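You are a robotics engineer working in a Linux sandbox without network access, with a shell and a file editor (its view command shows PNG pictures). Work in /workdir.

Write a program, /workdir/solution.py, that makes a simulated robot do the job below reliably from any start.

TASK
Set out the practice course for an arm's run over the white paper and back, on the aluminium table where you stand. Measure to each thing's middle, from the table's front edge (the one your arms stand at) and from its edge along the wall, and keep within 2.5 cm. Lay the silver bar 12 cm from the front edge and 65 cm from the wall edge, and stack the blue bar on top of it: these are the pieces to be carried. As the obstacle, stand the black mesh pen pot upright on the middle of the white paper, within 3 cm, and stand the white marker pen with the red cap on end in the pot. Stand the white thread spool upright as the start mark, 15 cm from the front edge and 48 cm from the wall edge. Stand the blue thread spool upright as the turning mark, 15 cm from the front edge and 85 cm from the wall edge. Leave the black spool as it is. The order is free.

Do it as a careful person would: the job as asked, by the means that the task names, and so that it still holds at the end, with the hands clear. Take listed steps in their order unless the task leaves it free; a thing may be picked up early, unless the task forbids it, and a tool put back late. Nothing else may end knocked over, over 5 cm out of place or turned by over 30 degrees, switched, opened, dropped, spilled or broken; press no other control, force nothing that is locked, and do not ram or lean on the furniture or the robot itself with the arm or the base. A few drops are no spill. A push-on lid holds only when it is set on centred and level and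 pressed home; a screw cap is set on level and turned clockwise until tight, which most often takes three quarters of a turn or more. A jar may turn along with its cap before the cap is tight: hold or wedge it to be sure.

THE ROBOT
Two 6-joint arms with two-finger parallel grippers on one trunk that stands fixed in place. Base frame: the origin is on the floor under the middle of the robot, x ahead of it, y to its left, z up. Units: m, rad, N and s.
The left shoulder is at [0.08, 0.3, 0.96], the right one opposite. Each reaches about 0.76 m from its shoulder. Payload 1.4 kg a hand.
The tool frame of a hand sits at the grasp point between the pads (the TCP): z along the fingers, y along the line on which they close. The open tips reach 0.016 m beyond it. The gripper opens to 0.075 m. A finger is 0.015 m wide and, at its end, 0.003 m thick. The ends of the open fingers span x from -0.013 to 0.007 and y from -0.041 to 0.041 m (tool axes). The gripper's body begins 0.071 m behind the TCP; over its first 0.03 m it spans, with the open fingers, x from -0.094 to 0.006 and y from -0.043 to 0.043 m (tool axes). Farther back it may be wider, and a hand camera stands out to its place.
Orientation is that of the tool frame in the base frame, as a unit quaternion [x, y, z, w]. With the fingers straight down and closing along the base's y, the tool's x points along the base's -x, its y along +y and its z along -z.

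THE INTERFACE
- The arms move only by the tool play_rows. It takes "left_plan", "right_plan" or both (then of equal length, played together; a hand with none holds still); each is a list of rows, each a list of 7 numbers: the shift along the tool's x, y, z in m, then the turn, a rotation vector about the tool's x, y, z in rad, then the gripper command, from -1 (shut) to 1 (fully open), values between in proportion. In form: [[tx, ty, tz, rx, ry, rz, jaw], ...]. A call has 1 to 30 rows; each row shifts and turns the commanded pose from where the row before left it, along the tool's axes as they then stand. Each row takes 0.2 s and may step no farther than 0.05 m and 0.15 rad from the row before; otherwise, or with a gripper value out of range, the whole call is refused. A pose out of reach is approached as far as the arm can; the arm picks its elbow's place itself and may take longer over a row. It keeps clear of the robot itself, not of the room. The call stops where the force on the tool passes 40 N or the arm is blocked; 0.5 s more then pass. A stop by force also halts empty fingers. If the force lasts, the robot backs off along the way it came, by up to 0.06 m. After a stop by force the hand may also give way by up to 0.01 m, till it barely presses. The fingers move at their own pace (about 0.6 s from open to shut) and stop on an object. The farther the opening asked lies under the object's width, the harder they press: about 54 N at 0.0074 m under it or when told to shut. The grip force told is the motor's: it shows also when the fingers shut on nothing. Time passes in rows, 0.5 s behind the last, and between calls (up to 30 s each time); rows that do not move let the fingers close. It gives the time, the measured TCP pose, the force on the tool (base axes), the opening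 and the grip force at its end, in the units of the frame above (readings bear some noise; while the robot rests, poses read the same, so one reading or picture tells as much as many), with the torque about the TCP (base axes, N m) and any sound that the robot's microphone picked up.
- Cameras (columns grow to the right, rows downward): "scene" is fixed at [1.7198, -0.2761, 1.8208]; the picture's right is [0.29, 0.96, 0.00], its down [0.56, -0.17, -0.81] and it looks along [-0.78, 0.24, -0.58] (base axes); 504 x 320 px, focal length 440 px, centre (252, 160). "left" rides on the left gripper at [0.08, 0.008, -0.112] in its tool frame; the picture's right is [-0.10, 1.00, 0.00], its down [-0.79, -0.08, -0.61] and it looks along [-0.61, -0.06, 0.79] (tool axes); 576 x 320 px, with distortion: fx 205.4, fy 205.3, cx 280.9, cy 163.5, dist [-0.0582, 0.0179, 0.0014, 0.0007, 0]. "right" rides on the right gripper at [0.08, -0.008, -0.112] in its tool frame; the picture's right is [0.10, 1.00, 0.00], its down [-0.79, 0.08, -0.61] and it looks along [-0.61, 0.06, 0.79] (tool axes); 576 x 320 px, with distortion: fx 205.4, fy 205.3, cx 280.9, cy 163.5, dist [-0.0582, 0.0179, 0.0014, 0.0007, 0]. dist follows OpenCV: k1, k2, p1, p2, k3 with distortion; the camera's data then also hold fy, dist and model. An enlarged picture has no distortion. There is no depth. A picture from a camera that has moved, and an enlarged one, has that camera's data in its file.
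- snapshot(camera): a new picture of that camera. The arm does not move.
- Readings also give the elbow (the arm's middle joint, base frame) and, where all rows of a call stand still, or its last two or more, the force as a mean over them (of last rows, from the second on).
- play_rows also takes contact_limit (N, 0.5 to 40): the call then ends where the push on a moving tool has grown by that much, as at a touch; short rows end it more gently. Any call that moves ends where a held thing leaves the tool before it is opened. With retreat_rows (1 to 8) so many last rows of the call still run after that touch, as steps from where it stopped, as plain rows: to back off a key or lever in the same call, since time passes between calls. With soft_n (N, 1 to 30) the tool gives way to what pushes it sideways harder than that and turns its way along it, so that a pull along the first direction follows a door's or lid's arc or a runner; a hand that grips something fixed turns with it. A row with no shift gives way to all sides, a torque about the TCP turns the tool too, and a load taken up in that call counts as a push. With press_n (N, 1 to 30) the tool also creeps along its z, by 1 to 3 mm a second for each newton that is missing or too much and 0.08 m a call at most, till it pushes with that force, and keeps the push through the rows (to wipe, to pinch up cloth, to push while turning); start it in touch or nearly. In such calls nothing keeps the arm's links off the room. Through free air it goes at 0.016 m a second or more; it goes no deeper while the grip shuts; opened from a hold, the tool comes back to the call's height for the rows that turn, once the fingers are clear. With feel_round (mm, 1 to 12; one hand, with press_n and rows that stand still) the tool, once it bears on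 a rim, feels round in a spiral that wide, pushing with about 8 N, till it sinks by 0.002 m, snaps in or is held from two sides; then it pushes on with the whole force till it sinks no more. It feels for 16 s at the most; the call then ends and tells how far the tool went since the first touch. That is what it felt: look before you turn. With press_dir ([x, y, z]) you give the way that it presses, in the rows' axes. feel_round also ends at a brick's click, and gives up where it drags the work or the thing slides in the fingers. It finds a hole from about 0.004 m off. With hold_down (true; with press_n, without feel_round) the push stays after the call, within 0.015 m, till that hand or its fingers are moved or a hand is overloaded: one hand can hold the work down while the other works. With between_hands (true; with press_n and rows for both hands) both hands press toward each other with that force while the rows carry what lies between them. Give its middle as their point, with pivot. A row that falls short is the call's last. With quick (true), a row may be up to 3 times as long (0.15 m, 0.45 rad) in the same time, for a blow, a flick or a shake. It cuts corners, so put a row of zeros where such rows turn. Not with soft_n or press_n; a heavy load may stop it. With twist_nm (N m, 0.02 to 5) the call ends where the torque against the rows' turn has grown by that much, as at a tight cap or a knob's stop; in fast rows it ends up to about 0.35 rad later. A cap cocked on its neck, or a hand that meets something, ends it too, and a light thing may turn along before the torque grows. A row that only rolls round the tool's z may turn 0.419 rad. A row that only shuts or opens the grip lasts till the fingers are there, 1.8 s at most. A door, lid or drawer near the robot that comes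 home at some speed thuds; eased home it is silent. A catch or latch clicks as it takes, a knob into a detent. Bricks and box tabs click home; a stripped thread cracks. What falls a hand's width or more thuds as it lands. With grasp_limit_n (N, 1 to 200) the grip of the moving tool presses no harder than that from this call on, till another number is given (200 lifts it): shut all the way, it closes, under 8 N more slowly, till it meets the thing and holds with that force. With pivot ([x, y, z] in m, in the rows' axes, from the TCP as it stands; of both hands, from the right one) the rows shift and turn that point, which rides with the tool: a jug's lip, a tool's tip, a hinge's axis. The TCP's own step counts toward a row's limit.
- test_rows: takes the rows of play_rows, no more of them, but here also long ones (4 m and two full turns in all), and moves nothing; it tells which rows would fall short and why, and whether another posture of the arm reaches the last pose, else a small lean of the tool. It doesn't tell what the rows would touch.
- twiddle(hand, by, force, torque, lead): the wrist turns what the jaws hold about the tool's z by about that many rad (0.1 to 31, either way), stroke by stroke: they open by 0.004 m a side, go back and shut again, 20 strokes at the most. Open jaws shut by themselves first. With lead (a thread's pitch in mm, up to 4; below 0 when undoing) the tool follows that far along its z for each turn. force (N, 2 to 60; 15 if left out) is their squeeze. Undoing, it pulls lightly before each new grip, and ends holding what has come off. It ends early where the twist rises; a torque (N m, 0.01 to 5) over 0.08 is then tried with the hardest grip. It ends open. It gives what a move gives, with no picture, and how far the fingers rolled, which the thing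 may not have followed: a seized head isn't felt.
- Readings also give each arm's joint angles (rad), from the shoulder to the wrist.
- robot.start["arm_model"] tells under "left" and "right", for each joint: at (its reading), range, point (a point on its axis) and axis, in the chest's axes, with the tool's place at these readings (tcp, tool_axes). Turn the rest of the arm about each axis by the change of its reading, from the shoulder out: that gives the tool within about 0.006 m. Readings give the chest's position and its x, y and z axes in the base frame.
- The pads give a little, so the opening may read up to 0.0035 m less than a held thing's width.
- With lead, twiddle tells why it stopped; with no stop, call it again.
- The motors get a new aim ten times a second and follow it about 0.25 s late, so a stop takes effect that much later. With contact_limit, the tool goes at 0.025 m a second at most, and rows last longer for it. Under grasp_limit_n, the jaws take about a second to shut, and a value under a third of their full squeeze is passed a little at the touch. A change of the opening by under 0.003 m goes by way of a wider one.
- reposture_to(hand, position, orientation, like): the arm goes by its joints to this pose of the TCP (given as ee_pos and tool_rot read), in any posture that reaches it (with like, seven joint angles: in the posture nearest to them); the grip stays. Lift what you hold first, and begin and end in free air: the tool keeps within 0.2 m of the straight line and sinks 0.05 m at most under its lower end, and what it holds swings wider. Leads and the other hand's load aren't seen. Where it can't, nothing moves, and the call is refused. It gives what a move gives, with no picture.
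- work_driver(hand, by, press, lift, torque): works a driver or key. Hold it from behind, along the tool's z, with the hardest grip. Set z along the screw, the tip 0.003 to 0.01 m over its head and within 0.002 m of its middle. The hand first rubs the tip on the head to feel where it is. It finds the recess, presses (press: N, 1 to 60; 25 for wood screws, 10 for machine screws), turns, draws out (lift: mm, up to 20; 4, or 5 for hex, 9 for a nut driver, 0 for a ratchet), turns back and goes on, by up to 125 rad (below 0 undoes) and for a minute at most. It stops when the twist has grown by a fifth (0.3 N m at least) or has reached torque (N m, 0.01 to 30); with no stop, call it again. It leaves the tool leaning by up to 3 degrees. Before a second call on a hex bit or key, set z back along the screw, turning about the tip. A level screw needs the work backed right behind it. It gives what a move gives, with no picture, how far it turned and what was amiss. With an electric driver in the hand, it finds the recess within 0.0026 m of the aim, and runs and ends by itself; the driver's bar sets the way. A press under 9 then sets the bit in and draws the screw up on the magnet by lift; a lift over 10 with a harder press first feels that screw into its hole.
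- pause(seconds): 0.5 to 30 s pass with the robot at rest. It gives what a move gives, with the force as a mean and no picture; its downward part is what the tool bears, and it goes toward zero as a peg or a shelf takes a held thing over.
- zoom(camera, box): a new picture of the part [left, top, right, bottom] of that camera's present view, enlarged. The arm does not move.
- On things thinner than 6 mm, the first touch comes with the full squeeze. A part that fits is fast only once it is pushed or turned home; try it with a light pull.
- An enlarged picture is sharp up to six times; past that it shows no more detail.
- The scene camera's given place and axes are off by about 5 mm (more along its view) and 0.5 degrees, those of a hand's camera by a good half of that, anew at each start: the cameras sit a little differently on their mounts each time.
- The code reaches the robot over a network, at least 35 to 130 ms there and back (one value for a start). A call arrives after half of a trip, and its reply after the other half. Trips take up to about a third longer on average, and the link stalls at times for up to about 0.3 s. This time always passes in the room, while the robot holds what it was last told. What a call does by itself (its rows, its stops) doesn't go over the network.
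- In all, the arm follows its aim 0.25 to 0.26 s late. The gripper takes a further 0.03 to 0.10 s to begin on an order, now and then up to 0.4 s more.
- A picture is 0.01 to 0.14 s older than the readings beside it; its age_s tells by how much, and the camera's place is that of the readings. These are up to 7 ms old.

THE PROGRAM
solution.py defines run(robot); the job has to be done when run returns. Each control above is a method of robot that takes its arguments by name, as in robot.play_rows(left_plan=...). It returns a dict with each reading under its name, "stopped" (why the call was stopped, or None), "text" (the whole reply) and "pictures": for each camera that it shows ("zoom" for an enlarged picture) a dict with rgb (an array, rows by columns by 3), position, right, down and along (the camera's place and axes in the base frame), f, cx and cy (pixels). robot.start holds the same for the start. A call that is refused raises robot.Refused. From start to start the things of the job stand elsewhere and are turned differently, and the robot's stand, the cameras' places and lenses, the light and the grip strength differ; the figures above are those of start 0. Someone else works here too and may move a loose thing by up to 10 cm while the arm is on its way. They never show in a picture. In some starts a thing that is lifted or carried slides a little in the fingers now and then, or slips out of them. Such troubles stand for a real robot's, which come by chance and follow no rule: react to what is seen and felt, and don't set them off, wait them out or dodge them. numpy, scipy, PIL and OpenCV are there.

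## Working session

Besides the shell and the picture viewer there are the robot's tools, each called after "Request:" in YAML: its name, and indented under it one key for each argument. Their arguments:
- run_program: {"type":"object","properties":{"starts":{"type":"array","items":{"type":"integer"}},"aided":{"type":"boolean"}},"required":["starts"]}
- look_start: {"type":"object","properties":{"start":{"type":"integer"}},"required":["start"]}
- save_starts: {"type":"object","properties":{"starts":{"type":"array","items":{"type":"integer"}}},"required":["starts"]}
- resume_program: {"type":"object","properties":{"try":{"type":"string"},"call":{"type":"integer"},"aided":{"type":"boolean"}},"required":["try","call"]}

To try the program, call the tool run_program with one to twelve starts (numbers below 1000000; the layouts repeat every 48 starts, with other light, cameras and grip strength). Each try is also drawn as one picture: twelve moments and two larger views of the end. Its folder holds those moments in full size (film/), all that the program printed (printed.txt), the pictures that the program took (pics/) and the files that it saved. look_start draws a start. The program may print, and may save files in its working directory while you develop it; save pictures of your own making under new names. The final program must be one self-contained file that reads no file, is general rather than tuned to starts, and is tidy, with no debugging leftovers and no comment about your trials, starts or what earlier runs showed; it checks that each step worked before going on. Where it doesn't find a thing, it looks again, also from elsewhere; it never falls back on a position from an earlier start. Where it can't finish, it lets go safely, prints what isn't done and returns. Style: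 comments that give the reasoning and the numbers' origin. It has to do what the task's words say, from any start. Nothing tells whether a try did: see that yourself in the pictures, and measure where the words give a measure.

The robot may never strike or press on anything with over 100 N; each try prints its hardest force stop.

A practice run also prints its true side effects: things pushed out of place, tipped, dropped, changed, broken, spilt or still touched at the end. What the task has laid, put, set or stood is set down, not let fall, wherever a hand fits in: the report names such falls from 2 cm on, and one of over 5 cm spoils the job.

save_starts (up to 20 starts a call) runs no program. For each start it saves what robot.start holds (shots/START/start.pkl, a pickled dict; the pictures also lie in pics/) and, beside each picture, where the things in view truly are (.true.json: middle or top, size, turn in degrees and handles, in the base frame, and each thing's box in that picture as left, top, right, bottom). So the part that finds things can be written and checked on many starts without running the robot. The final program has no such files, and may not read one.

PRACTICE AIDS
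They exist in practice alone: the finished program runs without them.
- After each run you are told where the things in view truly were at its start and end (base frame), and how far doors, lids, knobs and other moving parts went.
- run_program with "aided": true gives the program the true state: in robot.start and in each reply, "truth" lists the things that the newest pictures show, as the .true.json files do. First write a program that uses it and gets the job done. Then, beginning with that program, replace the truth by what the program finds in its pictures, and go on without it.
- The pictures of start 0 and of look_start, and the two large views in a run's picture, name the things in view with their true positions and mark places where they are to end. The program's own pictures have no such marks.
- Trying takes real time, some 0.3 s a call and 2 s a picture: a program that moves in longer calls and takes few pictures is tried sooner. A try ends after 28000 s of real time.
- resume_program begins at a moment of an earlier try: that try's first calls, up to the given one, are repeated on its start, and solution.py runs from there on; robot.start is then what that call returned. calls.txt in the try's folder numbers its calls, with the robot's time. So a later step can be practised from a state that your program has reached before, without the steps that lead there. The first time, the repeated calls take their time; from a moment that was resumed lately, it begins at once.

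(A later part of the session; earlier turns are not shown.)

```bash
cd /workdir && cat src/p3_calib.py src/p4_plan.py
```

```text
# ---------------------------------------------------------------------------- calibration

MID_REACH = np.array([0.0, 0.6, 1.5, 1.0, np.pi / 2, 0.0])

# The errors to be expected, after the robot's description.  The scene camera: 0.5 degrees and
# 5 mm, more along its view.  An arm: its joints (2 to 6 degrees in all, most of it in the
# wrist), its shift, and its camera on the mount, which is half as far off as the scene camera.
SCENE_SPREAD = np.r_[[0.5 * DEG] * 3, 0.006, 0.006, 0.012]
ARM_SPREAD = np.r_[np.array([0.5, 0.6, 1.3, 2.0, 1.5, 2.5]) * DEG, [0.03] * 3, [0.3 * DEG] * 3, [0.003] * 3]


def slide_edges(view, thing, hidden, reach):
    """Like find_edges for a camera that is far off: slide the outline over the picture whole."""
    if not view.in_front(thing.corners()):
        return None
    traces = [(cue, *view.traced(corners, count // 2)) for cue, corners, count in thing.parts()]
    shifts = grid(*[np.arange(-reach, reach + 1, 2.0)] * 2)
    scores = np.mean([view.match(cue, pixels + shifts[:, None], normals, hidden, 1.5)
                      for cue, _, pixels, normals in traces], 0)
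    points, pixels, normals = (np.vstack([trace[i] for trace in traces]) for i in (1, 2, 3))
    pixels = pixels + shifts[scores.argmax()]
    return Edges((points - thing.centre) @ thing.axes, pixels, normals, scores.max(),
                 view.clear(pixels, hidden).mean())


def adjust(scene, hands, arms, things, sightings, tolerance):
    """Fit the scene camera, the arms' errors and the things' places to all sightings at once.

    A sighting is (view, name, edges).  Edges that stay more than about tolerance pixels off
    lose their say, so that a wrong match or a thing that has been moved does no harm.
    """
    names = list(things)
    seen = {view: [(names.index(name), edges) for other, name, edges in sightings if other is view]
            for view in [scene] + hands}
    spread = np.r_[SCENE_SPREAD, ARM_SPREAD, ARM_SPREAD, [0.05, 0.05, 0.2] * len(names)]

    def unpack(scaled):
        values = scaled * spread
        place, axes = scene.given
        cameras = {scene: (place + axes @ values[3:6], axes @ rotation(values[:3]))}
        errors = {arm: np.split(row, [6, 9]) for arm, row in zip(arms, values[6:36].reshape(2, -1))}
        cameras.update({view: view.camera(*errors[view.arm]) for view in hands})
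        return cameras, errors, [things[name].shifted(step)
                                 for name, step in zip(names, values[36:].reshape(-1, 3))]

    def residuals(scaled):
        cameras, errors, moved = unpack(scaled)
        frames = [(thing.axes.T, thing.centre) for thing in moved]
        misfits = []
        for view, found in seen.items():
            if found:
                points = np.vstack([edges.points @ frames[i][0] + frames[i][1] for i, edges in found])
                off = view.pixels(points, *cameras[view]) - np.vstack([e.pixels for _, e in found])
                misfits.append((off * np.vstack([e.normals for _, e in found])).sum(1))
        misfit = np.concatenate(misfits) / tolerance
        # However the joints are off, the fingertips are within 3 mm of their reading at mid reach.
        tips = [arm.forward(MID_REACH + errors[arm][0])[0] + errors[arm][1] - arm.forward(MID_REACH)[0]
                for arm in arms]
        # Neighbouring edges share their errors, so each counts for less than one.
        return np.r_[0.3 * np.sign(misfit) * np.sqrt(np.log1p(misfit ** 2)),
                     np.ravel(tips) / 0.003, scaled]

    place, axes = scene.given
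    start = np.r_[Rotation.from_matrix(axes.T @ scene.axes).as_rotvec(), (scene.place - place) @ axes,
                  np.ravel([np.r_[arm.offsets, arm.shift, arm.mount] for arm in arms]),
                  np.zeros(3 * len(names))]
    cameras, errors, moved = unpack(least_squares(residuals, start / spread, max_nfev=12).x)
    for view, (place, axes) in cameras.items():
        view.place, view.axes = place, axes
    for arm in arms:
        arm.offsets, arm.shift, arm.mount = errors[arm]
    return dict(zip(names, moved))


def calibrate(scene, hands, arms, things):
    """Bring all pictures to agree, from coarse to fine.  Gives the things and the sightings."""
    # At first a thing may show 50 pixels off: 5 degrees of the hand and 35 mm of the map.
    for reach, tolerance in ((50, 12), (20, 5), (6, 2), (3, 1.2)):
        sightings = []
        for view in [scene] + hands:
            for name, thing in things.items():
                hidden = view.hidden_by([other for other in things.values() if other is not thing], thing)
                if reach < 10 or view is scene:
                    edges = find_edges(view, thing, hidden, min(reach, 4))
                    good = edges.support > 0.5 and edges.visible > 0.25
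                else:
                    edges = slide_edges(view, thing, view.blind, reach)
                    good = edges and edges.support > 0.7 and edges.visible > 0.6
                if good:
                    sightings.append((view, name, edges))
        things = adjust(scene, hands, arms, things, sightings, tolerance)
    return things, sightings


def edge_profile(view, hidden, table, across, offsets, span):
    """How strong a step the picture shows along lines parallel to an edge of the table.

    across is 0 for the front edge and 1 for the wall edge; the lines lie offsets inside it and
    run over span.  Steps are averaged over 20 mm with their sign, to calm the grain, and are
    capped, so that a short bright thing counts for less than a long faint edge.
    """
    along = np.arange(*span, 0.02)[:, None] + np.arange(0, 0.02, 0.004)
    sides = []
    for shift in (-0.003, 0.003):
        pair = [offsets[:, None, None] + shift, along]
        sides.append(view.pixels(table.point(pair[across], pair[1 - across])))
    clear = (view.clear(sides[0], hidden) & view.clear(sides[1], hidden)).all(-1)
    step = (sample(view.cue("any"), sides[0]) - sample(view.cue("any"), sides[1])).mean(2)
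    strength = np.linalg.norm(step, axis=-1).clip(0, 0.12)
    return (strength * clear).sum(1) / np.maximum(clear.sum(1), 5)


def first_crest(offsets, profile):
    """The innermost edge in a profile that runs outward: the table top itself is plain."""
    risen = np.flatnonzero(profile > max(0.025, 0.45 * profile.max()))
    if len(risen) == 0 or risen[0] == 0:
        return None
    crest = np.s_[risen[0]:risen[0] + 10]
    return np.average(offsets[crest], weights=(profile[crest] / profile[crest].max()) ** 4)


def find_table(corner_view, scene, things):
    """The table's front and wall edges, or None if the corner is not to be seen.

    The left hand's camera looks at the corner from the same side every time and finds both
    edges safely.  The scene camera, which shares its errors with the map, then sharpens them.
    """
    table = Table(np.array([0.34, 0.72, TABLE_Z]), 0.0)    # the middle of the range searched
    for view, reach, spans in ((corner_view, 0.15, [(0.1, 0.4), (0.04, 0.24)]),
                               (scene, 0.022, [(0.05, 1.1), (0.02, 0.24)])):
        offsets = np.arange(reach, -reach, -0.001)
        for across, span in enumerate(spans):
            hidden = view.hidden_by(things.values())
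            if view is scene:
                for box in feeder_corners(table):
                    view.cover(hidden, box, 0)
            turns = np.arange(-2, 2.1, 0.1) * DEG if view is scene and across == 0 else [0.0]
            turned = [replace(table, yaw=table.yaw + angle) for angle in turns]
            profiles = [edge_profile(view, hidden, each, across, offsets, span) for each in turned]
            best = np.argmax([np.sum(profile ** 4) for profile in profiles])
            offset = first_crest(offsets, profiles[best])
            if offset is not None:
                table = replace(turned[best], corner=turned[best].point(*np.eye(2)[across] * offset))
            elif view is corner_view:
                return None
    return table


# ---------------------------------------------------------------------------- planning

# Far things come first: when the hand reaches out, its camera hangs low behind it.
ORDER = ["silver bar", "blue bar", "white spool", "pot", "blue spool", "marker"]
BASES = {"blue bar": "silver bar", "marker": "pot"}     # what goes on or into what

MARGIN = 0.01       # least room round hand and load: the calibration is good to about 4 mm
LIFT = 0.028        # loads travel this low, so that one that slips out has not far to fall
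BACK = 0.075        # the hand comes and goes from this far off, its fingertips clear of the thing
HIGH = 1.03         # here the fingertips are 3 cm above the tallest thing, the marker in the pot
POT_FLOOR = 0.003
SWING = np.array([1, 1, 1, 0.15, 0.15])     # a turn of 1 rad moves the hand's far parts by 0.15 m


def opening_for(thing):
    """Wide enough to forgive an error; on the pot's rim narrow, as the wall curves away."""
    return {"pot": 0.034, "marker": 0.05}.get(thing.name, OPENING)


def hand_spheres(opening):
    """The hand as spheres (x, y, z, radius) in tool axes; the fingers' edges are points."""
    edges = [np.linspace(finger[2 * first + face], finger[2 * last + face], count)
             for finger in fingers(opening) for face in (0, 1)
             for first, last, count in ((0, 3, 10), (1, 2, 7), (2, 4, 4), (0, 5, 6))]
    return np.vstack([
        np.pad(np.vstack(edges), ((0, 0), (0, 1))),
        grid((-0.074, -0.044, -0.012), (-0.03, 0, 0.03), [-0.08], [0.02]),     # palm
        grid([-0.044], [0], (-0.12, -0.16, -0.2), [0.04]),                     # motor and wrist
        grid((0.0, 0.02, 0.04, 0.06), [0], [-0.12], [0.01]),                   # camera's stalk
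        grid([0.088], (-0.008, 0.008), [-0.121], [0.014])])                    # camera


def spheres_at(poses, spheres):
    """Centres of tool-borne spheres at poses; their last-but-one axis runs over the spheres."""
    return poses[..., None, :3] + spheres[:, :3] @ np.swapaxes(tool_axes(poses), -1, -2)


def surface(thing):
    """Points all over a thing, for finding what it would touch."""
    shape = thing.shape
    radius = shape.radius * (1.3 if "bar" in thing.name else 1)     # out to a bar's edges
    rings = [(radius, z) for z in np.linspace(-0.5, 0.5, 8) * shape.length]
    return lathe(*rings, count=12) @ thing.axes.T + thing.centre


def room(table, things, points, radii=0.0):
    """The least distance of each set of spheres from the things, the wall, desk and feeder."""
    measures = table.measure(points)
    gaps = np.minimum(measures[..., 1], TABLE_WIDTH + 0.02 - measures[..., 1])
    for near, far, least, most, height in FEEDER:
        beyond = np.maximum([near, least, 0] - measures, measures - [far, most, height])
        gaps = np.minimum(gaps, np.linalg.norm(beyond.clip(0), axis=-1))
    for thing in things:
        gaps = np.minimum(gaps, thing.distance(points))
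    return (gaps - radii).min(-1)


def raised(poses, height):
    return poses + np.multiply.outer(height, [0, 0, 1, 0, 0])


def backed(poses, distance=BACK):
    """Drawn back halfway between straight up and along the fingers, which costs no reach."""
    lean = poses[..., 4:] / 2
    way = np.cos(lean) * UP - np.sin(lean) * heading(poses[..., 3])
    return poses + distance * np.concatenate([way, np.zeros_like(way[..., :2])], -1)


def between(first, last):
    """Poses along the straight way, about 12 mm apart."""
    return np.linspace(first, last, int(np.linalg.norm((last - first) * SWING) / 0.012) + 2)


def route(arm, table, things, first, last, spheres, loaded):
    """The cheapest clear way from one pose to another, as poses after the first, or None.

    Ways lead over stations strewn round the two poses.  The cheapest chain of them is checked
    stretch by stretch, and blocked stretches are struck out, till a whole chain is clear.
    A loaded hand stays over the table, and rather goes round a thing than over it.  An empty
    one keeps high, where it is clear of the things even if they are not where the map has them.
    """
    def gaps(poses):
        points = spheres_at(poses, spheres)
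        floor = (points[..., 2] - spheres[:, 3]).min(-1) - TABLE_Z
        clear = np.minimum(room(table, things, points, spheres[:, 3]), floor + 0.005)
        if loaded:
            clear = np.minimum(clear, table.measure(poses[:, :3])[:, 0] - 0.04)
        return clear

    ends = np.array([first, last])
    gaps_at_ends, slack_at_ends = gaps(ends), arm.slack(ends)

    def from_ends(poses):
        return np.linalg.norm((poses[..., None, :] - ends) * SWING, axis=-1)

    def spare(poses):
        """A moving hand trails its aim, so it gets more room than it has at rest at the ends."""
        away = from_ends(poses)
        gap = np.min(gaps_at_ends - 0.003 + 0.15 * away, 1).clip(None, 2.2 * MARGIN)
        slack = np.min(slack_at_ends - 0.02 + away, 1).clip(None, 0.02)
        return np.minimum(gaps(poses) - gap, 0.15 * (arm.slack(poses) - slack))

    dice = np.random.default_rng(0)
    shares = dice.uniform(-0.2, 1.2, (600, 1)).clip(0, 1)
    aside = dice.normal(size=(600, 5)) * [0.05, 0.05, 0, 0.2, 0] * dice.choice([0.2, 1, 2], (600, 1))
    strewn = first + shares * (last - first) + aside
    strewn = raised(strewn, dice.choice([0, 0.025, 0.05, 0.075, 0.1, 0.13], 600))
    strewn[:, 4] = first[4] + (last[4] - first[4]) * dice.uniform(-0.3, 1.3, 600).clip(0, 1)
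    stations = np.vstack([ends, strewn[spare(strewn) >= 0][:200]])
    heights = stations[:, 2:3]
    tolls = 15 * (heights - ends[:, 2].min()) if loaded else 25 * (HIGH - heights).clip(0)
    stretches = (stations - stations[:, None]) * SWING
    lengths = np.linalg.norm(stretches, axis=-1) + 1e-9
    costs = 0.03 + lengths * (1 + tolls + tolls.T)
    checked = set()
    for _ in range(300):
        before = dijkstra(costs, indices=0, return_predecessors=True)[1]
        if before[1] < 0:
            break
        chain = [1]
        while chain[0] != 0:
            chain.insert(0, before[chain[0]])
        for stretch in (pair for pair in zip(chain, chain[1:]) if pair not in checked):
            poses = between(*stations[list(stretch)])
            left = spare(poses)
            if left.min() < 0:
                # Stretches that pass close by the tightest spot are struck out along with it.
                worst = poses[left.argmin()]
                to_worst = ((worst - stations) * SWING)[:, None]
                share = ((to_worst * stretches).sum(-1) / lengths ** 2).clip(0, 1)
                passing = np.linalg.norm(to_worst - share[..., None] * stretches, axis=-1)
                costs[passing < min(0.008 - left.min() / 2, from_ends(worst).min() / 3)] = 0
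                costs[stretch] = 0      # to dijkstra, no link
                break
            checked.add(stretch)
        else:
            return stations[chain[1:]]
    return None


@dataclass
class Move:
    """One pick and place.  grasp and place are tool poses; way leads from above one to the other."""
< truncated lines 294-350 >
...ying:
            # A bar that lies crosswise far out is gripped askew and swings round as the fingers shut.
            skews = np.arange(-45, 46, 15) * DEG if askew and "bar" in thing.name else (0.0,)
            ahead, skew, tilt, along, side, tips = grid(
                (1, -1), skews, np.arange(-35, 66, 5) * DEG, alongs, sides,
                (0.004, 0.01) if "bar" in thing.name else (0.002,)).T
            yaw = wrap(thing.yaw + skew + np.pi * (ahead < 0))
            # The fingertips reach as low as they may: tips is their height over the table.
            lowest = (FINGER @ np.swapaxes(turn(1, -tilt) @ FINGERS_DOWN, 1, 2))[..., 2].min(1)
            rise = (tips - lowest - shape.radius).clip(0)
            middle = -np.c_[ahead * along, side, rise]
            tcp = thing.centre + np.outer(along, heading(thing.yaw)) + np.outer(rise, UP)
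            cost = 2 * abs(skew) + 60 * tips
        else:
            aside, tilt, along, side = grid(np.arange(-90, 91, 10) * DEG,
                                            np.arange(0, 81, 5) * DEG, alongs, sides).T
            yaw, ahead = arm.bearing(thing.centre) + aside, np.zeros_like(tilt)
            middle = -np.c_[ahead, side, along]
            tcp = thing.centre + np.outer(along, UP)
            cost = 0.5 * tilt ** 2
        poses = np.c_[tcp + side[:, None] * heading(yaw + np.pi / 2), yaw, tilt]
        cost = cost + strain(arm, poses, LIFT) + 25 * abs(along - best)
        keep = np.isfinite(cost)
        self.poses, self.cost, self.ahead = poses[keep], cost[keep], ahead[keep]
        self.middle = (middle[:, None] @ turn(1, -tilt) @ FINGERS_DOWN)[keep, 0]
        self.crowding = np.full(keep.sum(), np.nan)     # worked out when first needed

    def places(self, arm, target):
        """Tool poses that bring the thing to target, with the grasp and the cost of each."""
        index, shape = np.arange(len(self.poses)), target.shape
        if target.lying:
            index, flip = grid(index, (0, 1) if "bar" in target.name else (0,)).T
            yaw = wrap(target.yaw + np.pi * ((self.ahead[index] < 0) + flip))
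            tilt, lean, middle = self.poses[index, 4], 0.0, target.centre
        else:
            # A lying thing is stood up by tilting the tool.  It may be set down leaning a little,
            # which adds reach: spool and pot right themselves, and the marker comes to lean anyway.
            leans = {"marker": (0, 10, 20), "pot": (0, -4, -8, -12)}.get(
                target.name, (0, -8, 8) if self.ahead.any() else (0,))
            index, aside, lean = grid(index, np.arange(-90, 91, 15) * DEG, np.array(leans) * DEG).T
            index = index.astype(int)
            yaw = arm.bearing(target.centre) + aside
            tilt = self.poses[index, 4] + self.ahead[index] * np.pi / 2 - lean
            out = 0.0 if target.name == "marker" else shape.length / 2 * np.sin(lean)
            rise = shape.radius * abs(np.sin(lean)) - shape.length / 2 * (1 - np.cos(lean))
            middle = target.centre + np.reshape(out, (-1, 1)) * heading(yaw) + np.outer(rise, UP)
        poses = np.c_[np.zeros((len(index), 3)), yaw, tilt]
        poses[:, :3] = middle - (tool_axes(poses) @ self.middle[index, :, None])[..., 0]
        cost = self.cost[index] + 3 * abs(lean) + strain(arm, poses, lift_for(target))
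        if target.name == "marker" and not target.lying:
            cost[self.ahead[index] < 0] = np.inf        # it is to stand cap up
        keep = np.flatnonzero(np.isfinite(cost))
        return index[keep], poses[keep], cost[keep]


def strain(arm, poses, lift):
    """The cost of poses for the arm: infinite if it cannot get there, above there and back."""
    slack = np.min([arm.slack(each) for each in (poses, raised(poses, lift), backed(poses))], 0)
    aside = poses[:, 3] - arm.bearing(poses)
    return np.where(slack > 0.03, 4 * (0.3 - slack).clip(0) + 0.3 * aside ** 2, np.inf)


def crowding(table, others, thing, poses):
    """The cost of poses for the open hand round a thing: infinite if it would touch anything."""
    hand = hand_spheres(opening_for(thing))
    points = spheres_at(np.array([backed(poses, share * BACK) for share in (0, 0.25, 0.6, 1)]), hand)
    gap = room(table, others, points, hand[:, 3])
    # The fingers are meant to come close to the thing and the table; the rest of the hand is not.
    own = np.minimum(thing.distance(points) + 0.006 * (hand[:, 3] == 0),
                     points[..., 2] - TABLE_Z + np.where(hand[:, 3] == 0, 0.0085, 0.003))
    gap, own = gap.min(0), (own - hand[:, 3]).min((0, 2))
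    return np.where(np.minimum(gap, own) >= MARGIN, 60 * (0.03 - gap).clip(0), np.inf)


class Planner:
    """Chooses the next move from a map of the table."""

    def __init__(self, arms, table, things):
        self.arms, self.table, self.things = arms, table, things
        self.made_way_for = None    # this thing goes first, before the other is put back
        self.failed = []            # moves that went wrong; their grasps are not the first choice again

    def others(self, *left_out):
        return [thing for name, thing in self.things.items() if name not in ("paper", *left_out)]

    def goal(self, name):
        """Where a thing is to end, once all else is in place."""
        if name in ("pot", "marker"):
            pot = resting("pot", self.things["paper"].centre, 0.0, STANDING)
            if name == "pot":
                return pot
            marker = resting(name, (self.things["pot"] if self.done("pot") else pot).centre, 0.0, STANDING)
            return replace(marker, centre=marker.centre + POT_FLOOR * UP)
        if name == "blue bar":
            below = self.things["silver bar"] if self.done("silver bar") else self.goal("silver bar")
            return Thing(name, below.centre + 2 * below.shape.radius * UP, below.yaw, LYING)
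        return resting(name, self.table.point(*MARKS[name]), self.table.yaw, SHAPES[name].rests[0])

    def goals(self, name):
        """The goal, then some that are as good and may be easier to reach."""
        goal = self.goal(name)
        if name == "silver bar":
            return [goal.shifted([0, 0, angle * DEG]) for angle in (0, -20, 20, -45, 45)]
        if name in ("pot", "marker"):
            return [goal] + [goal.shifted([*(-0.01 * heading(arm.bearing(goal.centre))[:2]), 0])
                             for arm in self.arms]
        return [goal]

    def done(self, name):
        """Whether a thing is in place.  The bounds leave 10 mm of the task's for the map's error."""
        if name not in self.things:
            return False
        thing, goal = self.things[name], self.goal(name)
        if name == "marker":
            return self.done("pot") and not thing.lying
        if name == "blue bar":      # on top, with its middle well inside the lower bar's face
            off = abs((thing.centre - goal.centre) @ goal.axes)
            return self.done("silver bar") and (off < [0.005, 0.008, 0.015]).all()
        return thing.lean == goal.lean and thing.away(goal) < (0.02 if name == "pot" else 0.015)

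    def ready(self, name):
        """Whether the thing is known and what it goes on or into is in place."""
        return name in self.things and (name not in BASES or self.done(BASES[name]))

    def moves(self, thing, targets, others, askew=False):
        """Moves whose two ends are clear, for one target after another, the cheapest first."""
        choices = {arm: Grasps(arm, thing, askew) for arm in self.arms}
        for move in self.failed:
            grasps = choices[move.arm]
            grasps.cost += np.linalg.norm((grasps.poses - move.grasp) * SWING, axis=1) < 0.012
        for target in targets:
            found = []
            for arm, grasps in choices.items():
                index, poses, cost = grasps.places(arm, target)
                new = np.unique(index[np.isnan(grasps.crowding[index])])
                if len(new):
                    grasps.crowding[new] = crowding(self.table, others, thing, grasps.poses[new])
                cost = cost + grasps.crowding[index]
                order = np.argsort(cost)[:np.isfinite(cost).sum()]
                for batch in np.split(order, [150, 600]):
                    total = cost[batch] + crowding(self.table, others, target, poses[batch])
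                    if np.isfinite(total).any():
                        found += [(total[i], self.move(arm, thing, target, grasps, index[batch[i]],
                                                       poses[batch[i]]))
                                  for i in np.argsort(total)[:min(3, np.isfinite(total).sum())]]
                        break
            for _, move in sorted(found, key=lambda pair: pair[0]):
                lowered = spheres_at(between(move.above, move.place), move.load)
                if room(self.table, self.beside(move, others), lowered).min() > 0.6 * MARGIN:
                    yield move

    @staticmethod
    def move(arm, thing, target, grasps, index, place):
        grasp = grasps.poses[index]
        held = replace(thing, centre=grasp[:3] + tool_axes(grasp) @ grasps.middle[index], yaw=grasp[3])
        load = np.pad((surface(held) - grasp[:3]) @ tool_axes(grasp), ((0, 0), (0, 1)))
        return Move(arm, thing, target, grasp, place, load)

    @staticmethod
    def beside(move, others):
        """The things that the load must not touch: not the bar under it, nor a marker in it."""
        def partner(other):
            if other.name == "marker":
                return not other.lying
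            return move.thing.name == "blue bar" and other.name == "silver bar" and any(
                end.centre[2] > other.centre[2] + 0.02 for end in (move.thing, move.target))
        return [other for other in others if not partner(other)]

    def routed(self, moves, others):
        """The first of the moves for which there is also a way from one end to the other."""
        for move in islice(moves, 6):
            spheres = np.vstack([hand_spheres(2 * move.thing.shape.radius * (move.thing.name != "pot")),
                                 move.load])
            passed = [other for other in others if other.lying or other.name != "marker"]
            move.way = route(move.arm, self.table, passed, raised(move.grasp, LIFT), move.above,
                             spheres, loaded=True)
            if move.way is not None:
                return move
        return None

    def finish(self, thing, others, wanted=None):
        """A move of the thing to its goal, unless it would stand in the way of the wanted move."""
        if not self.ready(thing.name):
            return None
        goals = [goal for goal in self.goals(thing.name) if not wanted or wanted.gap(goal) > 2 * MARGIN]
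        return self.routed(self.moves(thing, goals, others), others)

    def spots(self, thing, taken, wanted):
        """Free places for a thing; those handy for an arm and little out of its way come first."""
        goal, spots = self.goal(thing.name), []
        yaws = np.arange(-180, 180, 22.5) * DEG if thing.lying else [0.0]
        nearest = [min(self.arms, key=lambda arm: arm.out_to(end.centre)) for end in (thing, goal)]
        for front, wall, yaw in grid(np.arange(0.06, 0.34, 0.03), np.arange(0.15, 1.1, 0.03), yaws):
            spot = resting(thing.name, self.table.point(front, wall), yaw, thing.lean)
            # A lying thing is handiest 0.4 m out and pointing away.  A standing one should be in
            # easy reach both of the arm that brings it and of the one that takes it on.
            if thing.lying:
                awkward = min(abs(arm.out_to(spot.centre) - 0.4)
                              + 0.04 * abs(wrap(yaw - arm.bearing(spot.centre))) for arm in self.arms)
            else:
                awkward = max(0.0, *(arm.out_to(spot.centre) - 0.52 for arm in nearest))
            spots.append((awkward + 0.25 * (spot.away(thing) + spot.away(goal)), spot))
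        for _, spot in sorted(spots, key=lambda pair: pair[0]):
            points = surface(spot)
            if (self.table.measure(points)[:, 0].min() > 0.035 and room(self.table, taken, points) > 0.04
                    and self.things["paper"].away(spot) > 0.17
                    and (not wanted or wanted.gap(spot) > 3 * MARGIN)):
                yield spot

    def park(self, thing, others, wanted=None):
        """A move to a free place from which the thing can be taken to its goal when its turn comes."""
        earlier = [self.goal(name) for name in ORDER[:ORDER.index(thing.name)]]
        then = earlier + [other for other in others if other.name not in ORDER]
        spots, last = self.spots(thing, others + earlier, wanted), None
        for move in islice(self.moves(thing, spots, others, askew=True), 200):
            if move.target is not last:
                last = move.target
                leads_on = any(self.moves(last, self.goals(thing.name), then))
            if leads_on and self.routed([move], others):
                return move
        return None

    def advance(self, name):
        """A move that gets the thing on: to its goal, to a better place, or another out of its way.

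        What is in the way shows by planning without it.  Things in their place are moved last.
        """
        thing, others = self.things[name], self.others(name)
        loose = [other for other in others if other.name in ORDER
                 and (other.lying or other.name != "marker")
                 and other.name != BASES.get(name)]
        astray = [other for other in loose if not self.done(other.name)]
        placed = [other for other in loose if other not in astray]
        for choices in ([[]] + [[other] for other in astray] + [astray],
                        [[other] for other in placed] + [loose]):
            for plan in (self.finish, self.park):
                for ignored in choices:
                    wanted = plan(thing, [other for other in others if other not in ignored])
                    if wanted and not ignored:
                        return wanted
                    for other in ignored:
                        if wanted and wanted.gap(other) < 2 * MARGIN:
                            rest = self.others(other.name)
                            aside = self.finish(other, rest, wanted) or self.park(other, rest, wanted)
                            if aside:
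                                return aside
        return None

    def next_move(self, names):
        """The next move for the first of the named things that can be got on, or None."""
        for name in sorted(names, key=lambda name: name != self.made_way_for):
            if self.ready(name) and not self.done(name):
                move = self.advance(name)
                if move:
                    self.made_way_for = name if move.thing.name != name else None
                    return move
        return None
```

```bash
cd /workdir && cat src/p5_act.py; cat dev/spy.py; cat build.sh
```

```text
# ---------------------------------------------------------------------------- acting

def lookout(x, y, yaw, tilt):
    """A pose for the left hand, high over the table; the right hand's is its mirror image."""
    return np.array([x, y, HIGH, yaw * DEG, tilt * DEG])


MIRROR = np.array([1, -1, 1, -1, 1])
HOME = lookout(0.168, 0.468, 57, 15)    # beside the robot, out of the scene camera's way
CORNER_LOOKOUTS = [lookout(0.30, 0.50, 45, 15), lookout(0.32, 0.44, 55, 20)]
# Near and far and from both sides, so that the error of every joint shows.
LOOKOUTS = [lookout(0.37, 0.26, -12, 15), lookout(0.43, 0.31, -58, 25), lookout(0.52, 0.17, -18, 40),
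            lookout(0.39, 0.12, 28, 25), lookout(0.39, 0.06, -33, 24)]

TRAVEL, CARRY, CREEP = 0.028, 0.016, 0.005      # mean step of a row
TRIES = 8       # moves for one thing's sake; with things in its way it needs up to four
TOUCH = 14      # N; the joints' friction alone changes the reading by up to about 10


class Hitch(Exception):
    """A step did not go as planned.  moved names the things whose places are in doubt."""

    def __init__(self, reason, moved=()):
        super().__init__(reason)
        self.moved = set(moved)


class Worker:
    """The robot at the table, with what it knows of both."""

    def __init__(self, robot):
        self.robot = robot
        self.readings = dict(robot.start)
        self.arms = [Arm(side, robot.start["arm_model"][side]) for side in ("left", "right")]
        self.openings = {arm: OPENING for arm in self.arms}     # as commanded; 0 while gripping
        self.tiles = tiles(View(robot.start["pictures"]["scene"]))
        self.scene_camera = None
        self.table = None
        self.things = {}
        self.planner = None
        self.false_alarms = set()   # things that seemed to have moved, but had not

    def call(self, tool, **arguments):
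        reply = getattr(self.robot, tool)(**arguments)
        self.readings.update(reply)
        return reply

    # ------------------------------------------------------------------------ moving

    def pose(self, arm):
        """Where the tool truly is, as (x, y, z, yaw, tilt)."""
        tcp, axes = arm.true(*arm.read(self.readings))
        yaw = np.arctan2(-axes[0, 1], axes[1, 1])
        return np.r_[tcp, yaw, np.arctan2(axes[:, 2] @ heading(yaw), -axes[2, 2])]

    def width(self, arm):
        return self.readings[arm.side + "_grip_width"]

    def play(self, arm, steps, **options):
        jaw = 2 * self.openings[arm] / OPENING - 1
        rows = [[*map(float, step), float(jaw)] for step in steps]
        return self.call("play_rows", **{arm.side + "_plan": rows}, **options)["stopped"]

    def set_fingers(self, arm, opening):
        self.openings[arm] = opening
        self.play(arm, np.zeros((2, 6)))

    def go(self, arm, goal, pace, **options):
        """Go straight to a pose, easing in and out.  Gives why the move was stopped, if it was.

        The rows span the way from the measured pose, so the arm's sag is made up for.
        """
        start = self.pose(arm)
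        count = int(max(np.linalg.norm((goal - start)[:3]),
                        np.linalg.norm((goal - start)[3:]) / 3.2) / pace) + 2
        if count > 30:
            return self.go(arm, (start + goal) / 2, pace, **options) or self.go(arm, goal, pace, **options)
        shares = np.linspace(0, 1, count + 1)[1:, None]
        poses = start + shares ** 2 * (3 - 2 * shares) * (goal - start)
        frames = [arm.read(self.readings), *zip(*arm.command(poses[:, :3], tool_axes(poses)))]
        return self.play(arm, [
            np.r_[(after - before) @ axes, Rotation.from_matrix(axes.T @ turned).as_rotvec()]
            for (before, axes), (after, turned) in zip(frames, frames[1:])], **options)

    def reach(self, arm, goal, pace, within=0.008, **options):
        """Go to a pose and make sure of it: friction lets the arm come to rest short of its aim."""
        for _ in range(4):
            stopped = self.go(arm, goal, pace, **options)
            if stopped:
                raise Hitch(f"the {arm.side} arm was stopped: {stopped}")
            off = np.linalg.norm((self.pose(arm) - goal) * [1, 1, 1, 0.07, 0.04])
            if off < within:
                return
        if off > within + 0.008:
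            raise Hitch(f"the {arm.side} arm stays {off:.3f} m off its aim")

    def travel(self, arm, goal):
        """Take the empty hand to a pose, clear of everything on the map."""
        way = [goal]
        if self.planner:
            way = route(arm, self.table, self.planner.others(), self.pose(arm), goal,
                        hand_spheres(self.openings[arm]), loaded=False)
        if way is None:
            raise Hitch(f"no clear way for the {arm.side} hand")
        for pose in way:
            self.reach(arm, pose, TRAVEL)

    def withdraw(self, arm):
        """Take the hand home.  If something bars the way, draw back a little and plan anew."""
        for tries_left in (2, 1, 0):
            try:
                self.travel(arm, HOME * MIRROR ** (arm.sign < 0))
                break
            except Hitch:
                if not tries_left:
                    raise
                self.go(arm, backed(self.pose(arm), BACK / 2), CARRY)
        if self.openings[arm] < OPENING:
            self.set_fingers(arm, OPENING)

    # ------------------------------------------------------------------------ looking

    def scene_view(self):
        view = stitch([self.call("zoom", camera="scene", box=box)["pictures"]["zoom"]
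                       for box in self.tiles])
        if self.scene_camera:
            view.place, view.axes = self.scene_camera
        for arm in self.arms:
            for piece in arm_pieces(arm, self.readings):
                view.cover(view.blind, piece, 2)
        return view

    def hand_view(self, arm):
        picture = self.call("snapshot", camera=arm.side)["pictures"][arm.side]
        return HandView(picture, arm, self.readings)

    def tour(self, arm, lookouts):
        """Hand pictures from high over the table."""
        views = []
        for pose in lookouts:
            self.reach(arm, pose * MIRROR ** (arm.sign < 0), TRAVEL, within=0.015)
            views.append(self.hand_view(arm))
        self.withdraw(arm)
        return views

    def on_table(self, places):
        """Which places could hold a loose thing within reach."""
        if self.table is None:
            return (places[:, 0] > 0.28) & (places[:, 0] < 0.84) & (abs(places[:, 1] - 0.07) < 0.6)
        front, wall, _ = self.table.measure(places).T
        return ((front > 0.005) & (front < 0.56) & (wall > 0.01) & (wall < TABLE_WIDTH - 0.01)
                & (room(self.table, [], places[:, None]) > 0))

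    def take_stock(self, view, found, expected):
        """Add to found what the view shows: first what is where it was expected, then the rest."""
        # A marker in the pot is sought after the pot, lest its cap pass for that of a lying one.
        potted = "marker" in expected and not expected["marker"].lying
        for anywhere in (False, True):
            for name in sorted(SHAPES, key=lambda name: potted and name == "marker"):
                if name in found:
                    continue
                known = found if anywhere else {**expected, **found}
                others = [thing for thing in known.values() if thing.name != name]
                thing = potted and name == "marker" and "pot" in found and marker_in_pot(view, found["pot"])
                thing = thing or locate(view, name, others, expected.get(name), anywhere and self.on_table)
                if thing:
                    found[name] = thing
                # The blue bar all but hides the silver one, but could not lie that high without it.
                if thing and on_top(thing):
                    found["silver bar"] = known["silver bar"]
        return found

    def survey(self):
        """Renew the map.  What the scene camera does not show is sought with the hand cameras."""
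        expected = dict(self.things)
        found = self.take_stock(self.scene_view(), {}, expected)
        for name in ("paper", "black spool"):   # they are not handled, so hidden means unmoved
            if name in expected:
                found.setdefault(name, expected[name])
        for arm in self.arms:
            if len(found) < len(SHAPES):
                for view in self.tour(arm, LOOKOUTS):
                    self.take_stock(view, found, expected)
        self.things.clear()
        self.things.update(found)

    def get_bearings(self):
        """Calibrate the arms and cameras, map the things and find the table's edges."""
        left, right = self.arms
        # Both hands start close over the table: up by 0.145 m, and back by 0.04 m to stay in reach.
        rise = [[0.01, 0, -0.036, 0, 0, 0, 1]] * 4
        self.call("play_rows", left_plan=rise, right_plan=rise)
        self.withdraw(right)
        hands = self.tour(left, CORNER_LOOKOUTS[:1] + LOOKOUTS) + self.tour(right, LOOKOUTS)
        scene = self.scene_view()
        self.things, sightings = calibrate(scene, hands, self.arms, self.take_stock(scene, {}, {}))
        for arm in self.arms:
            if sum(view is not scene and view.arm is arm for view, _, _ in sightings) < 8:
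                raise Hitch(f"the {arm.side} hand's camera sees too little to calibrate the arm")
        self.scene_camera = scene.place, scene.axes
        self.table = (find_table(hands[0], scene, self.things)
                      or find_table(self.tour(left, CORNER_LOOKOUTS[1:])[0], scene, self.things))
        if self.table is None:
            raise Hitch("the table's corner is not to be seen")
        for view in hands:
            self.take_stock(view, self.things, {})
        if "paper" not in self.things:
            raise Hitch("the white paper is not to be seen")

    def strays(self, held=None):
        """Names of the things that the scene camera no longer shows where the map has them."""
        view, names = self.scene_view(), set()
        things = {**self.things, held.name: held} if held else self.things
        for name, thing in things.items():
            under = name == "silver bar" and any(map(on_top, self.things.values()))
            if thing is held or under or thing.lean not in thing.shape.rests:
                continue
            others = [other for other in things.values() if other is not thing]
            fitted, edges = refine(view, thing, view.hidden_by(others, thing))
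            if edges.visible > 0.6 and (edges.support < 0.5 or fitted.away(thing) > 0.012):
                names.add(name)
        return names

    def expect_none(self, strays):
        if strays - self.false_alarms:
            raise Hitch("no longer where it was: " + ", ".join(sorted(strays)), strays)

    # ------------------------------------------------------------------------ handling

    def aim(self, move):
        """From just before the thing, see that all is as mapped.  Gives the corrected grasp."""
        thing = move.thing
        strays = self.strays()
        seen = locate(self.hand_view(move.arm), thing.name, self.planner.others(thing.name), thing,
                      lambda places: np.linalg.norm((places - thing.centre)[:, :2], axis=1) < 0.02)
        twist = wrap(seen.yaw - thing.yaw, thing.shape.period) * thing.lying if seen else 0.0
        if not seen or seen.lean != thing.lean or seen.away(thing) > 0.016 or abs(twist) > 10 * DEG:
            strays.add(thing.name)
            seen, twist = thing, 0.0
        self.expect_none(strays)
        # The camera looks along the table, so it judges sideways better than the map, but not ahead.
        sideways = heading(move.grasp[3] + np.pi / 2)
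        shift = seen.centre - thing.centre + (turn(2, twist) - np.eye(3)) @ (move.grasp[:3] - thing.centre)
        return move.grasp + np.r_[(shift @ sideways) * sideways, twist, 0]

    def holds(self, move):
        """Whether the fingers stand as far apart as the thing is thick."""
        thick = 0.004 if move.thing.name == "pot" else 2 * move.thing.shape.radius
        return max(thick - 0.008, 0.0006) < self.width(move.arm) < thick + 0.012

    def take_hold(self, move, grasp):
        arm = move.arm
        self.reach(arm, backed(grasp, 0.4 * BACK), CARRY, within=0.004)
        self.reach(arm, grasp, CREEP, within=0.0025)
        self.set_fingers(arm, 0.0)
        if not self.holds(move):
            raise Hitch(f"the fingers closed to {self.width(arm):.3f} m on the {move.thing.name}")

    def carry(self, move, pose, within):
        self.reach(move.arm, pose, CARRY, within)
        if not self.holds(move):
            raise Hitch(f"the {move.thing.name} slipped out")

    def lower(self, arm, place):
        """Lower the load till it stands.  Gives how far above its place it did so.

        The force reading is too coarse for so light a touch, but the arm is soft: the load stands
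        when the arm no longer follows a step down.  At the outset friction holds it back too, by
        up to 40 mm of steps.  In the end the steps that it has not followed are taken back, or the
        hand would sink by as much when it opens.
        """
        start = height = self.pose(arm)[2]
        owed = 0.0
        for _ in range(24):
            before = height
            stopped = self.go(arm, np.r_[place[:2], before - 0.01, place[3:]], CREEP, contact_limit=TOUCH)
            height = self.pose(arm)[2]
            owed = 0.0 if stopped else owed + 0.01 - (before - height)    # a stop resets the arm's aim
            under_way = start - height > 0.004 or owed > 0.045
            if (under_way and before - height < 0.0015) or height < place[2] - 0.012:
                break
        self.go(arm, raised(self.pose(arm), max(owed - 0.005, 0)), CREEP)
        return height - place[2]

    def deliver(self, move, grasp):
        """Carry the held thing to its place and stand it there, or else back where it was."""
        arm, name, passed = move.arm, move.thing.name, []
        try:
            for pose in [raised(grasp, LIFT), *move.way]:
                self.carry(move, pose, 0.007)
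                passed.append(pose)
            self.carry(move, move.above, 0.003)
            over_place = replace(move.target, centre=move.target.centre + (move.above - move.place)[:3])
            self.expect_none(self.strays(over_place))
            # A thing that has slid in the fingers stands early, but not by as much as 45 mm.
            if not -0.012 < self.lower(arm, move.place) < 0.045:
                raise Hitch(f"the {name} did not come to stand where it should")
            self.things[name] = move.outcome
        except Hitch:
            if self.holds(move):
                self.put_back(move, passed[::-1], grasp)
            raise

    def put_back(self, move, way, grasp):
        with suppress(Hitch):
            for pose in way:
                self.carry(move, pose, 0.007)
        if self.holds(move):
            self.lower(move.arm, np.r_[self.pose(move.arm)[:2], grasp[2], self.pose(move.arm)[3:]])

    def let_go(self, arm, opening):
        """Open, rise and only then draw back: friction delays the rising, and a finger might hook."""
        self.set_fingers(arm, opening)
        pose = self.pose(arm)
        with suppress(Hitch):
            self.reach(arm, raised(pose, LIFT), 2 * CREEP, within=0.005)
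            self.reach(arm, backed(pose), CARRY)

    def carry_out(self, move):
        arm, opening = move.arm, opening_for(move.thing)
        self.openings[arm] = opening
        self.travel(arm, backed(move.grasp))
        grasp = self.aim(move)
        try:
            self.take_hold(move, grasp)
            self.deliver(move, grasp)
        finally:
            self.let_go(arm, opening)

    def work(self):
        self.get_bearings()
        self.planner = Planner(self.arms, self.table, self.things)
        tries = Counter()
        while move := self.planner.next_move([name for name in ORDER if tries[name] < TRIES]):
            tries[self.planner.made_way_for or move.thing.name] += 1
            before, doubted = dict(self.things), set()
            try:
                self.carry_out(move)
                self.false_alarms.clear()
            except Hitch as hitch:
                print("Looking again:", hitch)
                doubted = hitch.moved
                self.planner.failed.append(move)
            self.withdraw(move.arm)
            self.survey()
            self.false_alarms |= {name for name in doubted & set(self.things)
                                  if self.things[name].away(before[name]) < 0.008}


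def run(robot):
    worker = Worker(robot)
    try:
        worker.work()
    except (Hitch, robot.Refused) as error:
        print("Stopped:", error)
    undone = [name for name in ORDER if not (worker.planner and worker.planner.done(name))]
    print("Not in place: " + ", ".join(undone) if undone else "The course is set out.")


# ======== development only: logs every call
import pickle as _pk, time as _tm, traceback as _tb
np.set_printoptions(precision=3,suppress=True,linewidth=200)
_run=run; _W={}; _LOG=[]
def _wrap(cls,name,after=None,before=None):
    f=getattr(cls,name)
    def g(self,*a,**k):
        if before: before(self,*a,**k)
        t0=_tm.process_time(); o=f(self,*a,**k)
        if after: after(self,o,_tm.process_time()-t0,*a,**k)
        return o
    setattr(cls,name,g)
def _fmt(w,t): return f"{t.name[:7]}({w.table.measure(t.centre)[0]:.3f},{w.table.measure(t.centre)[1]:.3f}"+(f",{np.degrees(wrap(t.yaw)):.0f}" if t.lean else '')+(f",lean{np.degrees(t.lean):.0f}" if t.lean not in t.shape.rests[:1] else '')+(',top' if 'bar' in t.name and on_top(t) else '')+')'
_N=[0]
def _call(w,o,dt,tool,**k):
    _N[0]+=1; _W['w']=w
    _LOG.append((_N[0],tool,k,{a:b for a,b in o.items() if a!='pictures'},{c:{a:b for a,b in p.items() if a!='rgb'} for c,p in o.get('pictures',{}).items()}))
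def _go(w,o,dt,arm,goal,pace,**k):
    e=w.pose(arm)-goal; R=turn(2,goal[3])
    print(f"  #{_N[0]} {arm.side[0]} go {goal[:3]} y{np.degrees(goal[3]):.0f} t{np.degrees(goal[4]):.0f} err(ahead,side,up){(1000*e[:3]@R).round(1)} {np.degrees(e[3:]).round(1)} F{np.array(w.readings[arm.side+'_ft_force']).round(1)} w{1000*w.width(arm):.1f} g{w.readings[arm.side+'_grasp_force']:.0f}",(o or '')[:70],'CL' if k else '')
def _fing(w,o,dt,arm,op): print(f"  #{_N[0]} {arm.side[0]} fingers {op:.3f} -> w{1000*w.width(arm):.1f} grip {w.readings[arm.side+'_grasp_force']} z{w.pose(arm)[2]:.4f} F{np.array(w.readings[arm.side+'_ft_force']).round(1)}")
def _map(w,o,dt,*a): print(f"#{_N[0]} MAP {dt:.0f}s",' '.join(_fmt(w,t) for t in w.things.values()),'MISSING' if len(w.things)<8 else '')
def _mv(p,m,dt,*a):
    w=_W['w']
    if m: print(f"#{_N[0]} MOVE {dt:.0f}s {m.arm.side} {_fmt(w,m.thing)} -> {_fmt(w,m.target)} tilt {np.degrees(m.grasp[4]):.0f}/{np.degrees(m.place[4]):.0f} way {len(m.way)} h{100*(m.way[:,2].max()-m.grasp[2]):.0f}")
def _aim(w,o,dt,m): print(f"  #{_N[0]} aim corr {(1000*(o-m.grasp)[:3]).round(1)} {np.degrees((o-m.grasp)[3]):.1f}")
_K=[0]
def _view(w,v,dt,*a):
    _K[0]+=1; n=f"v{_N[0]:03d}_{a[0].side if a else 'scene'}"
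    cv2.imwrite(n+'.jpg',v.rgb[...,::-1].clip(0,255).astype(np.uint8),[1,96])
    _LOG.append((_N[0],'view',n,dict(place=v.place,axes=v.axes,given=v.given,focal=v.focal,middle=v.middle,distortion=v.distortion,blind=np.packbits(v.blind),things={k:(t.name,t.centre,t.yaw,t.lean) for k,t in w.things.items()},table=w.table and (w.table.corner,w.table.yaw),arms={r.side:(r.offsets,r.shift,r.mount) for r in w.arms}),None))
_wrap(Worker,'call',_call); _wrap(Worker,'go',_go); _wrap(Worker,'set_fingers',_fing); _wrap(Worker,'survey',_map); _wrap(Worker,'get_bearings',_map)
_wrap(Planner,'next_move',_mv); _wrap(Worker,'aim',_aim); _wrap(Worker,'scene_view',_view); _wrap(Worker,'hand_view',_view)
_TN={'silver bar':'raw aluminium bar','blue bar':'finished anodised bar','pot':'pen pot','marker':'marker pen','white spool':'part-used thread spool','blue spool':'part-used thread spool'}
def _peek(w,m,tag):
    if 'truth' not in w.readings: return
    v=w.hand_view(m.arm); tr=w.readings.get('truth'); 
    tr=tr if isinstance(tr,list) else sum([x if isinstance(x,list) else [x] for x in tr.values()],[])
    c=[t for t in tr if isinstance(t,dict) and t.get('name')==_TN[m.thing.name]]
    p=w.pose(m.arm); A=turn(2,p[3])
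    if not c: print(f"  #{_N[0]} PEEK {tag} none",str(tr)[:0]); return
    t=min(c,key=lambda t:np.linalg.norm(np.array(t['centre'])-p[:3]))
    exp=tool_axes(p)@((m.thing.centre-m.grasp[:3])@tool_axes(m.grasp))
    print(f"  #{_N[0]} PEEK {tag} off(ahead,side,up) {(1000*(np.array(t['centre'])-p[:3]-exp)@A).round(1)}",{k:v for k,v in t.items() if k not in('name','centre','box','size')})
_wrap(Worker,'take_hold',lambda w,o,dt,m,g:_peek(w,m,'gripped'))
_wrap(Worker,'lower',lambda w,o,dt,a,p:print(f"  #{_N[0]} LOWERED {1000*o:.1f}"),before=lambda w,a,p:_peek(w,_W['m'],'above'))
_wrap(Worker,'let_go',before=lambda w,a,op:_peek(w,_W['m'],'lowered'))
_wrap(Worker,'carry_out',before=lambda w,m:_W.update(m=m))
def run(robot):
    import builtins,functools
    f=open('dbg.txt','w'); real=builtins.print
    def pr(*a,**k):
        real(*a,file=f,flush=True)
        if not str(a[0]).lstrip().startswith('#'): real(*a)
    globals()['print']=pr
    try: _run(robot)
    except Exception: pr(_tb.format_exc())
    finally: _pk.dump(_LOG,open('log.pkl','wb'))
#!/bin/bash
cd /workdir; cat src/p*.py > solution.py; if [ "$1" != final ]; then cat dev/spy.py >> solution.py; fi; python3 -c "import ast;ast.parse(open('solution.py').read())"; wc -l solution.py
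```

```bash
cd /workdir && sed -n 28,72p src/p2_vision.py; echo -------; sed -n 136,205p src/p4_plan.py
```

```text
def sample(image, pixels):
    """Interpolated values of an image at an array of (column, row) pairs."""
    flat = pixels.reshape(-1, 2).astype(np.float32)
    padded = np.resize(flat, (len(flat) // 1024 + 1, 1024, 2))    # remap wants a 2-D block
    values = cv2.remap(image, padded, None, cv2.INTER_LINEAR, borderMode=cv2.BORDER_REPLICATE)
    return values.reshape(-1, *image.shape[2:])[:len(flat)].reshape(
        pixels.shape[:-1] + image.shape[2:])


def outline(corners, eye, count):
    """Evenly spaced points on a convex solid's outline as seen from eye, with its tangents."""
    rays = corners - eye
    ahead = unit(rays.mean(0))
    across = unit(np.cross(ahead, np.eye(3)[np.abs(ahead).argmin()]))
    flat = rays @ np.stack([across, np.cross(ahead, across)], 1) / (rays @ ahead)[:, None]
    hull = cv2.convexHull(flat.astype(np.float32), returnPoints=False)[:, 0]
    hull = np.r_[hull, hull[0]]
    walked = np.r_[0, np.cumsum(np.linalg.norm(np.diff(flat[hull], axis=0), axis=1))]
    stops = (np.arange(count) + 0.5) / count * walked[-1]
    side = np.searchsorted(walked, stops) - 1
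    share = (stops - walked[side]) / (walked[side + 1] - walked[side])
    along = corners[hull[side + 1]] - corners[hull[side]]
    return corners[hull[side]] + share[:, None] * along, unit(along)


class View:
    """A picture with its camera.  place and axes are the best known; given holds the told ones."""

    def __init__(self, picture):
        self.rgb = np.asarray(picture["rgb"], np.float32)
        self.size = np.array(self.rgb.shape[1::-1])
        axes = np.stack([picture["right"], picture["down"], picture["along"]], 1)
        self.given = np.array(picture["position"], float), Rotation.from_matrix(axes).as_matrix()
        self.place, self.axes = self.given
        self.focal = np.array([picture["f"], picture.get("fy", picture["f"])])
        self.middle = np.array([picture["cx"], picture["cy"]])
        self.distortion = picture.get("dist")
        self.blind = np.zeros(self.rgb.shape[:2], np.uint8)
        self.cues = {}

    def cue(self, name, blur=0.7):
        """A map of how red, blue, dark or paper-like the picture is.

-------
                break
            checked.add(stretch)
        else:
            return stations[chain[1:]]
    return None


@dataclass
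class Move:
    """One pick and place.  grasp and place are tool poses; way leads from above one to the other."""
    arm: Arm
    thing: Thing
    target: Thing
    grasp: np.ndarray
    place: np.ndarray
    load: np.ndarray        # the held thing, as spheres in tool axes
    way: np.ndarray = None

    @property
    def above(self):
        return raised(self.place, lift_for(self.target))

    @property
    def outcome(self):
        """The target; of a bar's two ends, that one ahead which the move leaves ahead."""
        if not self.target.lying:
            return self.target
        carried = self.thing.yaw + self.place[3] - self.grasp[3]
        return replace(self.target, yaw=carried + wrap(self.target.yaw - carried, np.pi))

    def sweep(self):
        """The room that hand and load take up at the two ends, as centres and radii."""
        hand = hand_spheres(opening_for(self.thing))
        poses = np.array([backed(pose, share * BACK) for pose in (self.grasp, self.place)
                          for share in (0, 0.5, 1)])
        carried = np.array([self.grasp, raised(self.grasp, LIFT), self.above, self.place])
        points = [spheres_at(poses, hand).reshape(-1, 3), spheres_at(carried, self.load).reshape(-1, 3)]
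        return np.vstack(points), np.r_[np.tile(hand[:, 3], len(poses)), np.zeros(len(points[1]))]

    def gap(self, thing):
        points, radii = self.sweep()
        return (thing.distance(points) - radii).min()


def lift_for(target):
    """From how high a thing is lowered: the marker's foot has to clear the pot's rim."""
    return LIFT + SHAPES["pot"].length * (target.name == "marker" and not target.lying)


class Grasps:
    """All the ways in which one arm can take hold of a thing, one to a row.

    Each has its tool pose, a cost, the thing's middle in tool axes, and ahead: 1 if a lying
    thing's top points the way the tool leans, -1 if the other way, 0 if the thing stands.
    """

    def __init__(self, arm, thing, askew):
        shape, pot = thing.shape, thing.name == "pot"
        # The pot is wider than the hand opens, so its wall is pinched at one side of the rim.
        sides = (-0.039, 0.039) if pot else (0.0,)
        if pot:
            alongs, best = (0.039, 0.043, 0.047), 0.039
        elif "spool" in thing.name:     # above the middle, so that it hangs true
            alongs, best = (0.002, 0.012, 0.022), 0.012
        else:
            alongs, best = np.linspace(-1, 1, 9) * (shape.length / 2 - 0.014), 0.0
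        if thing.lying:
            # A bar that lies crosswise far out is gripped askew and swings round as the fingers shut.
            skews = np.arange(-45, 46, 15) * DEG if askew and "bar" in thing.name else (0.0,)
            ahead, skew, tilt, along, side, tips = grid(
```

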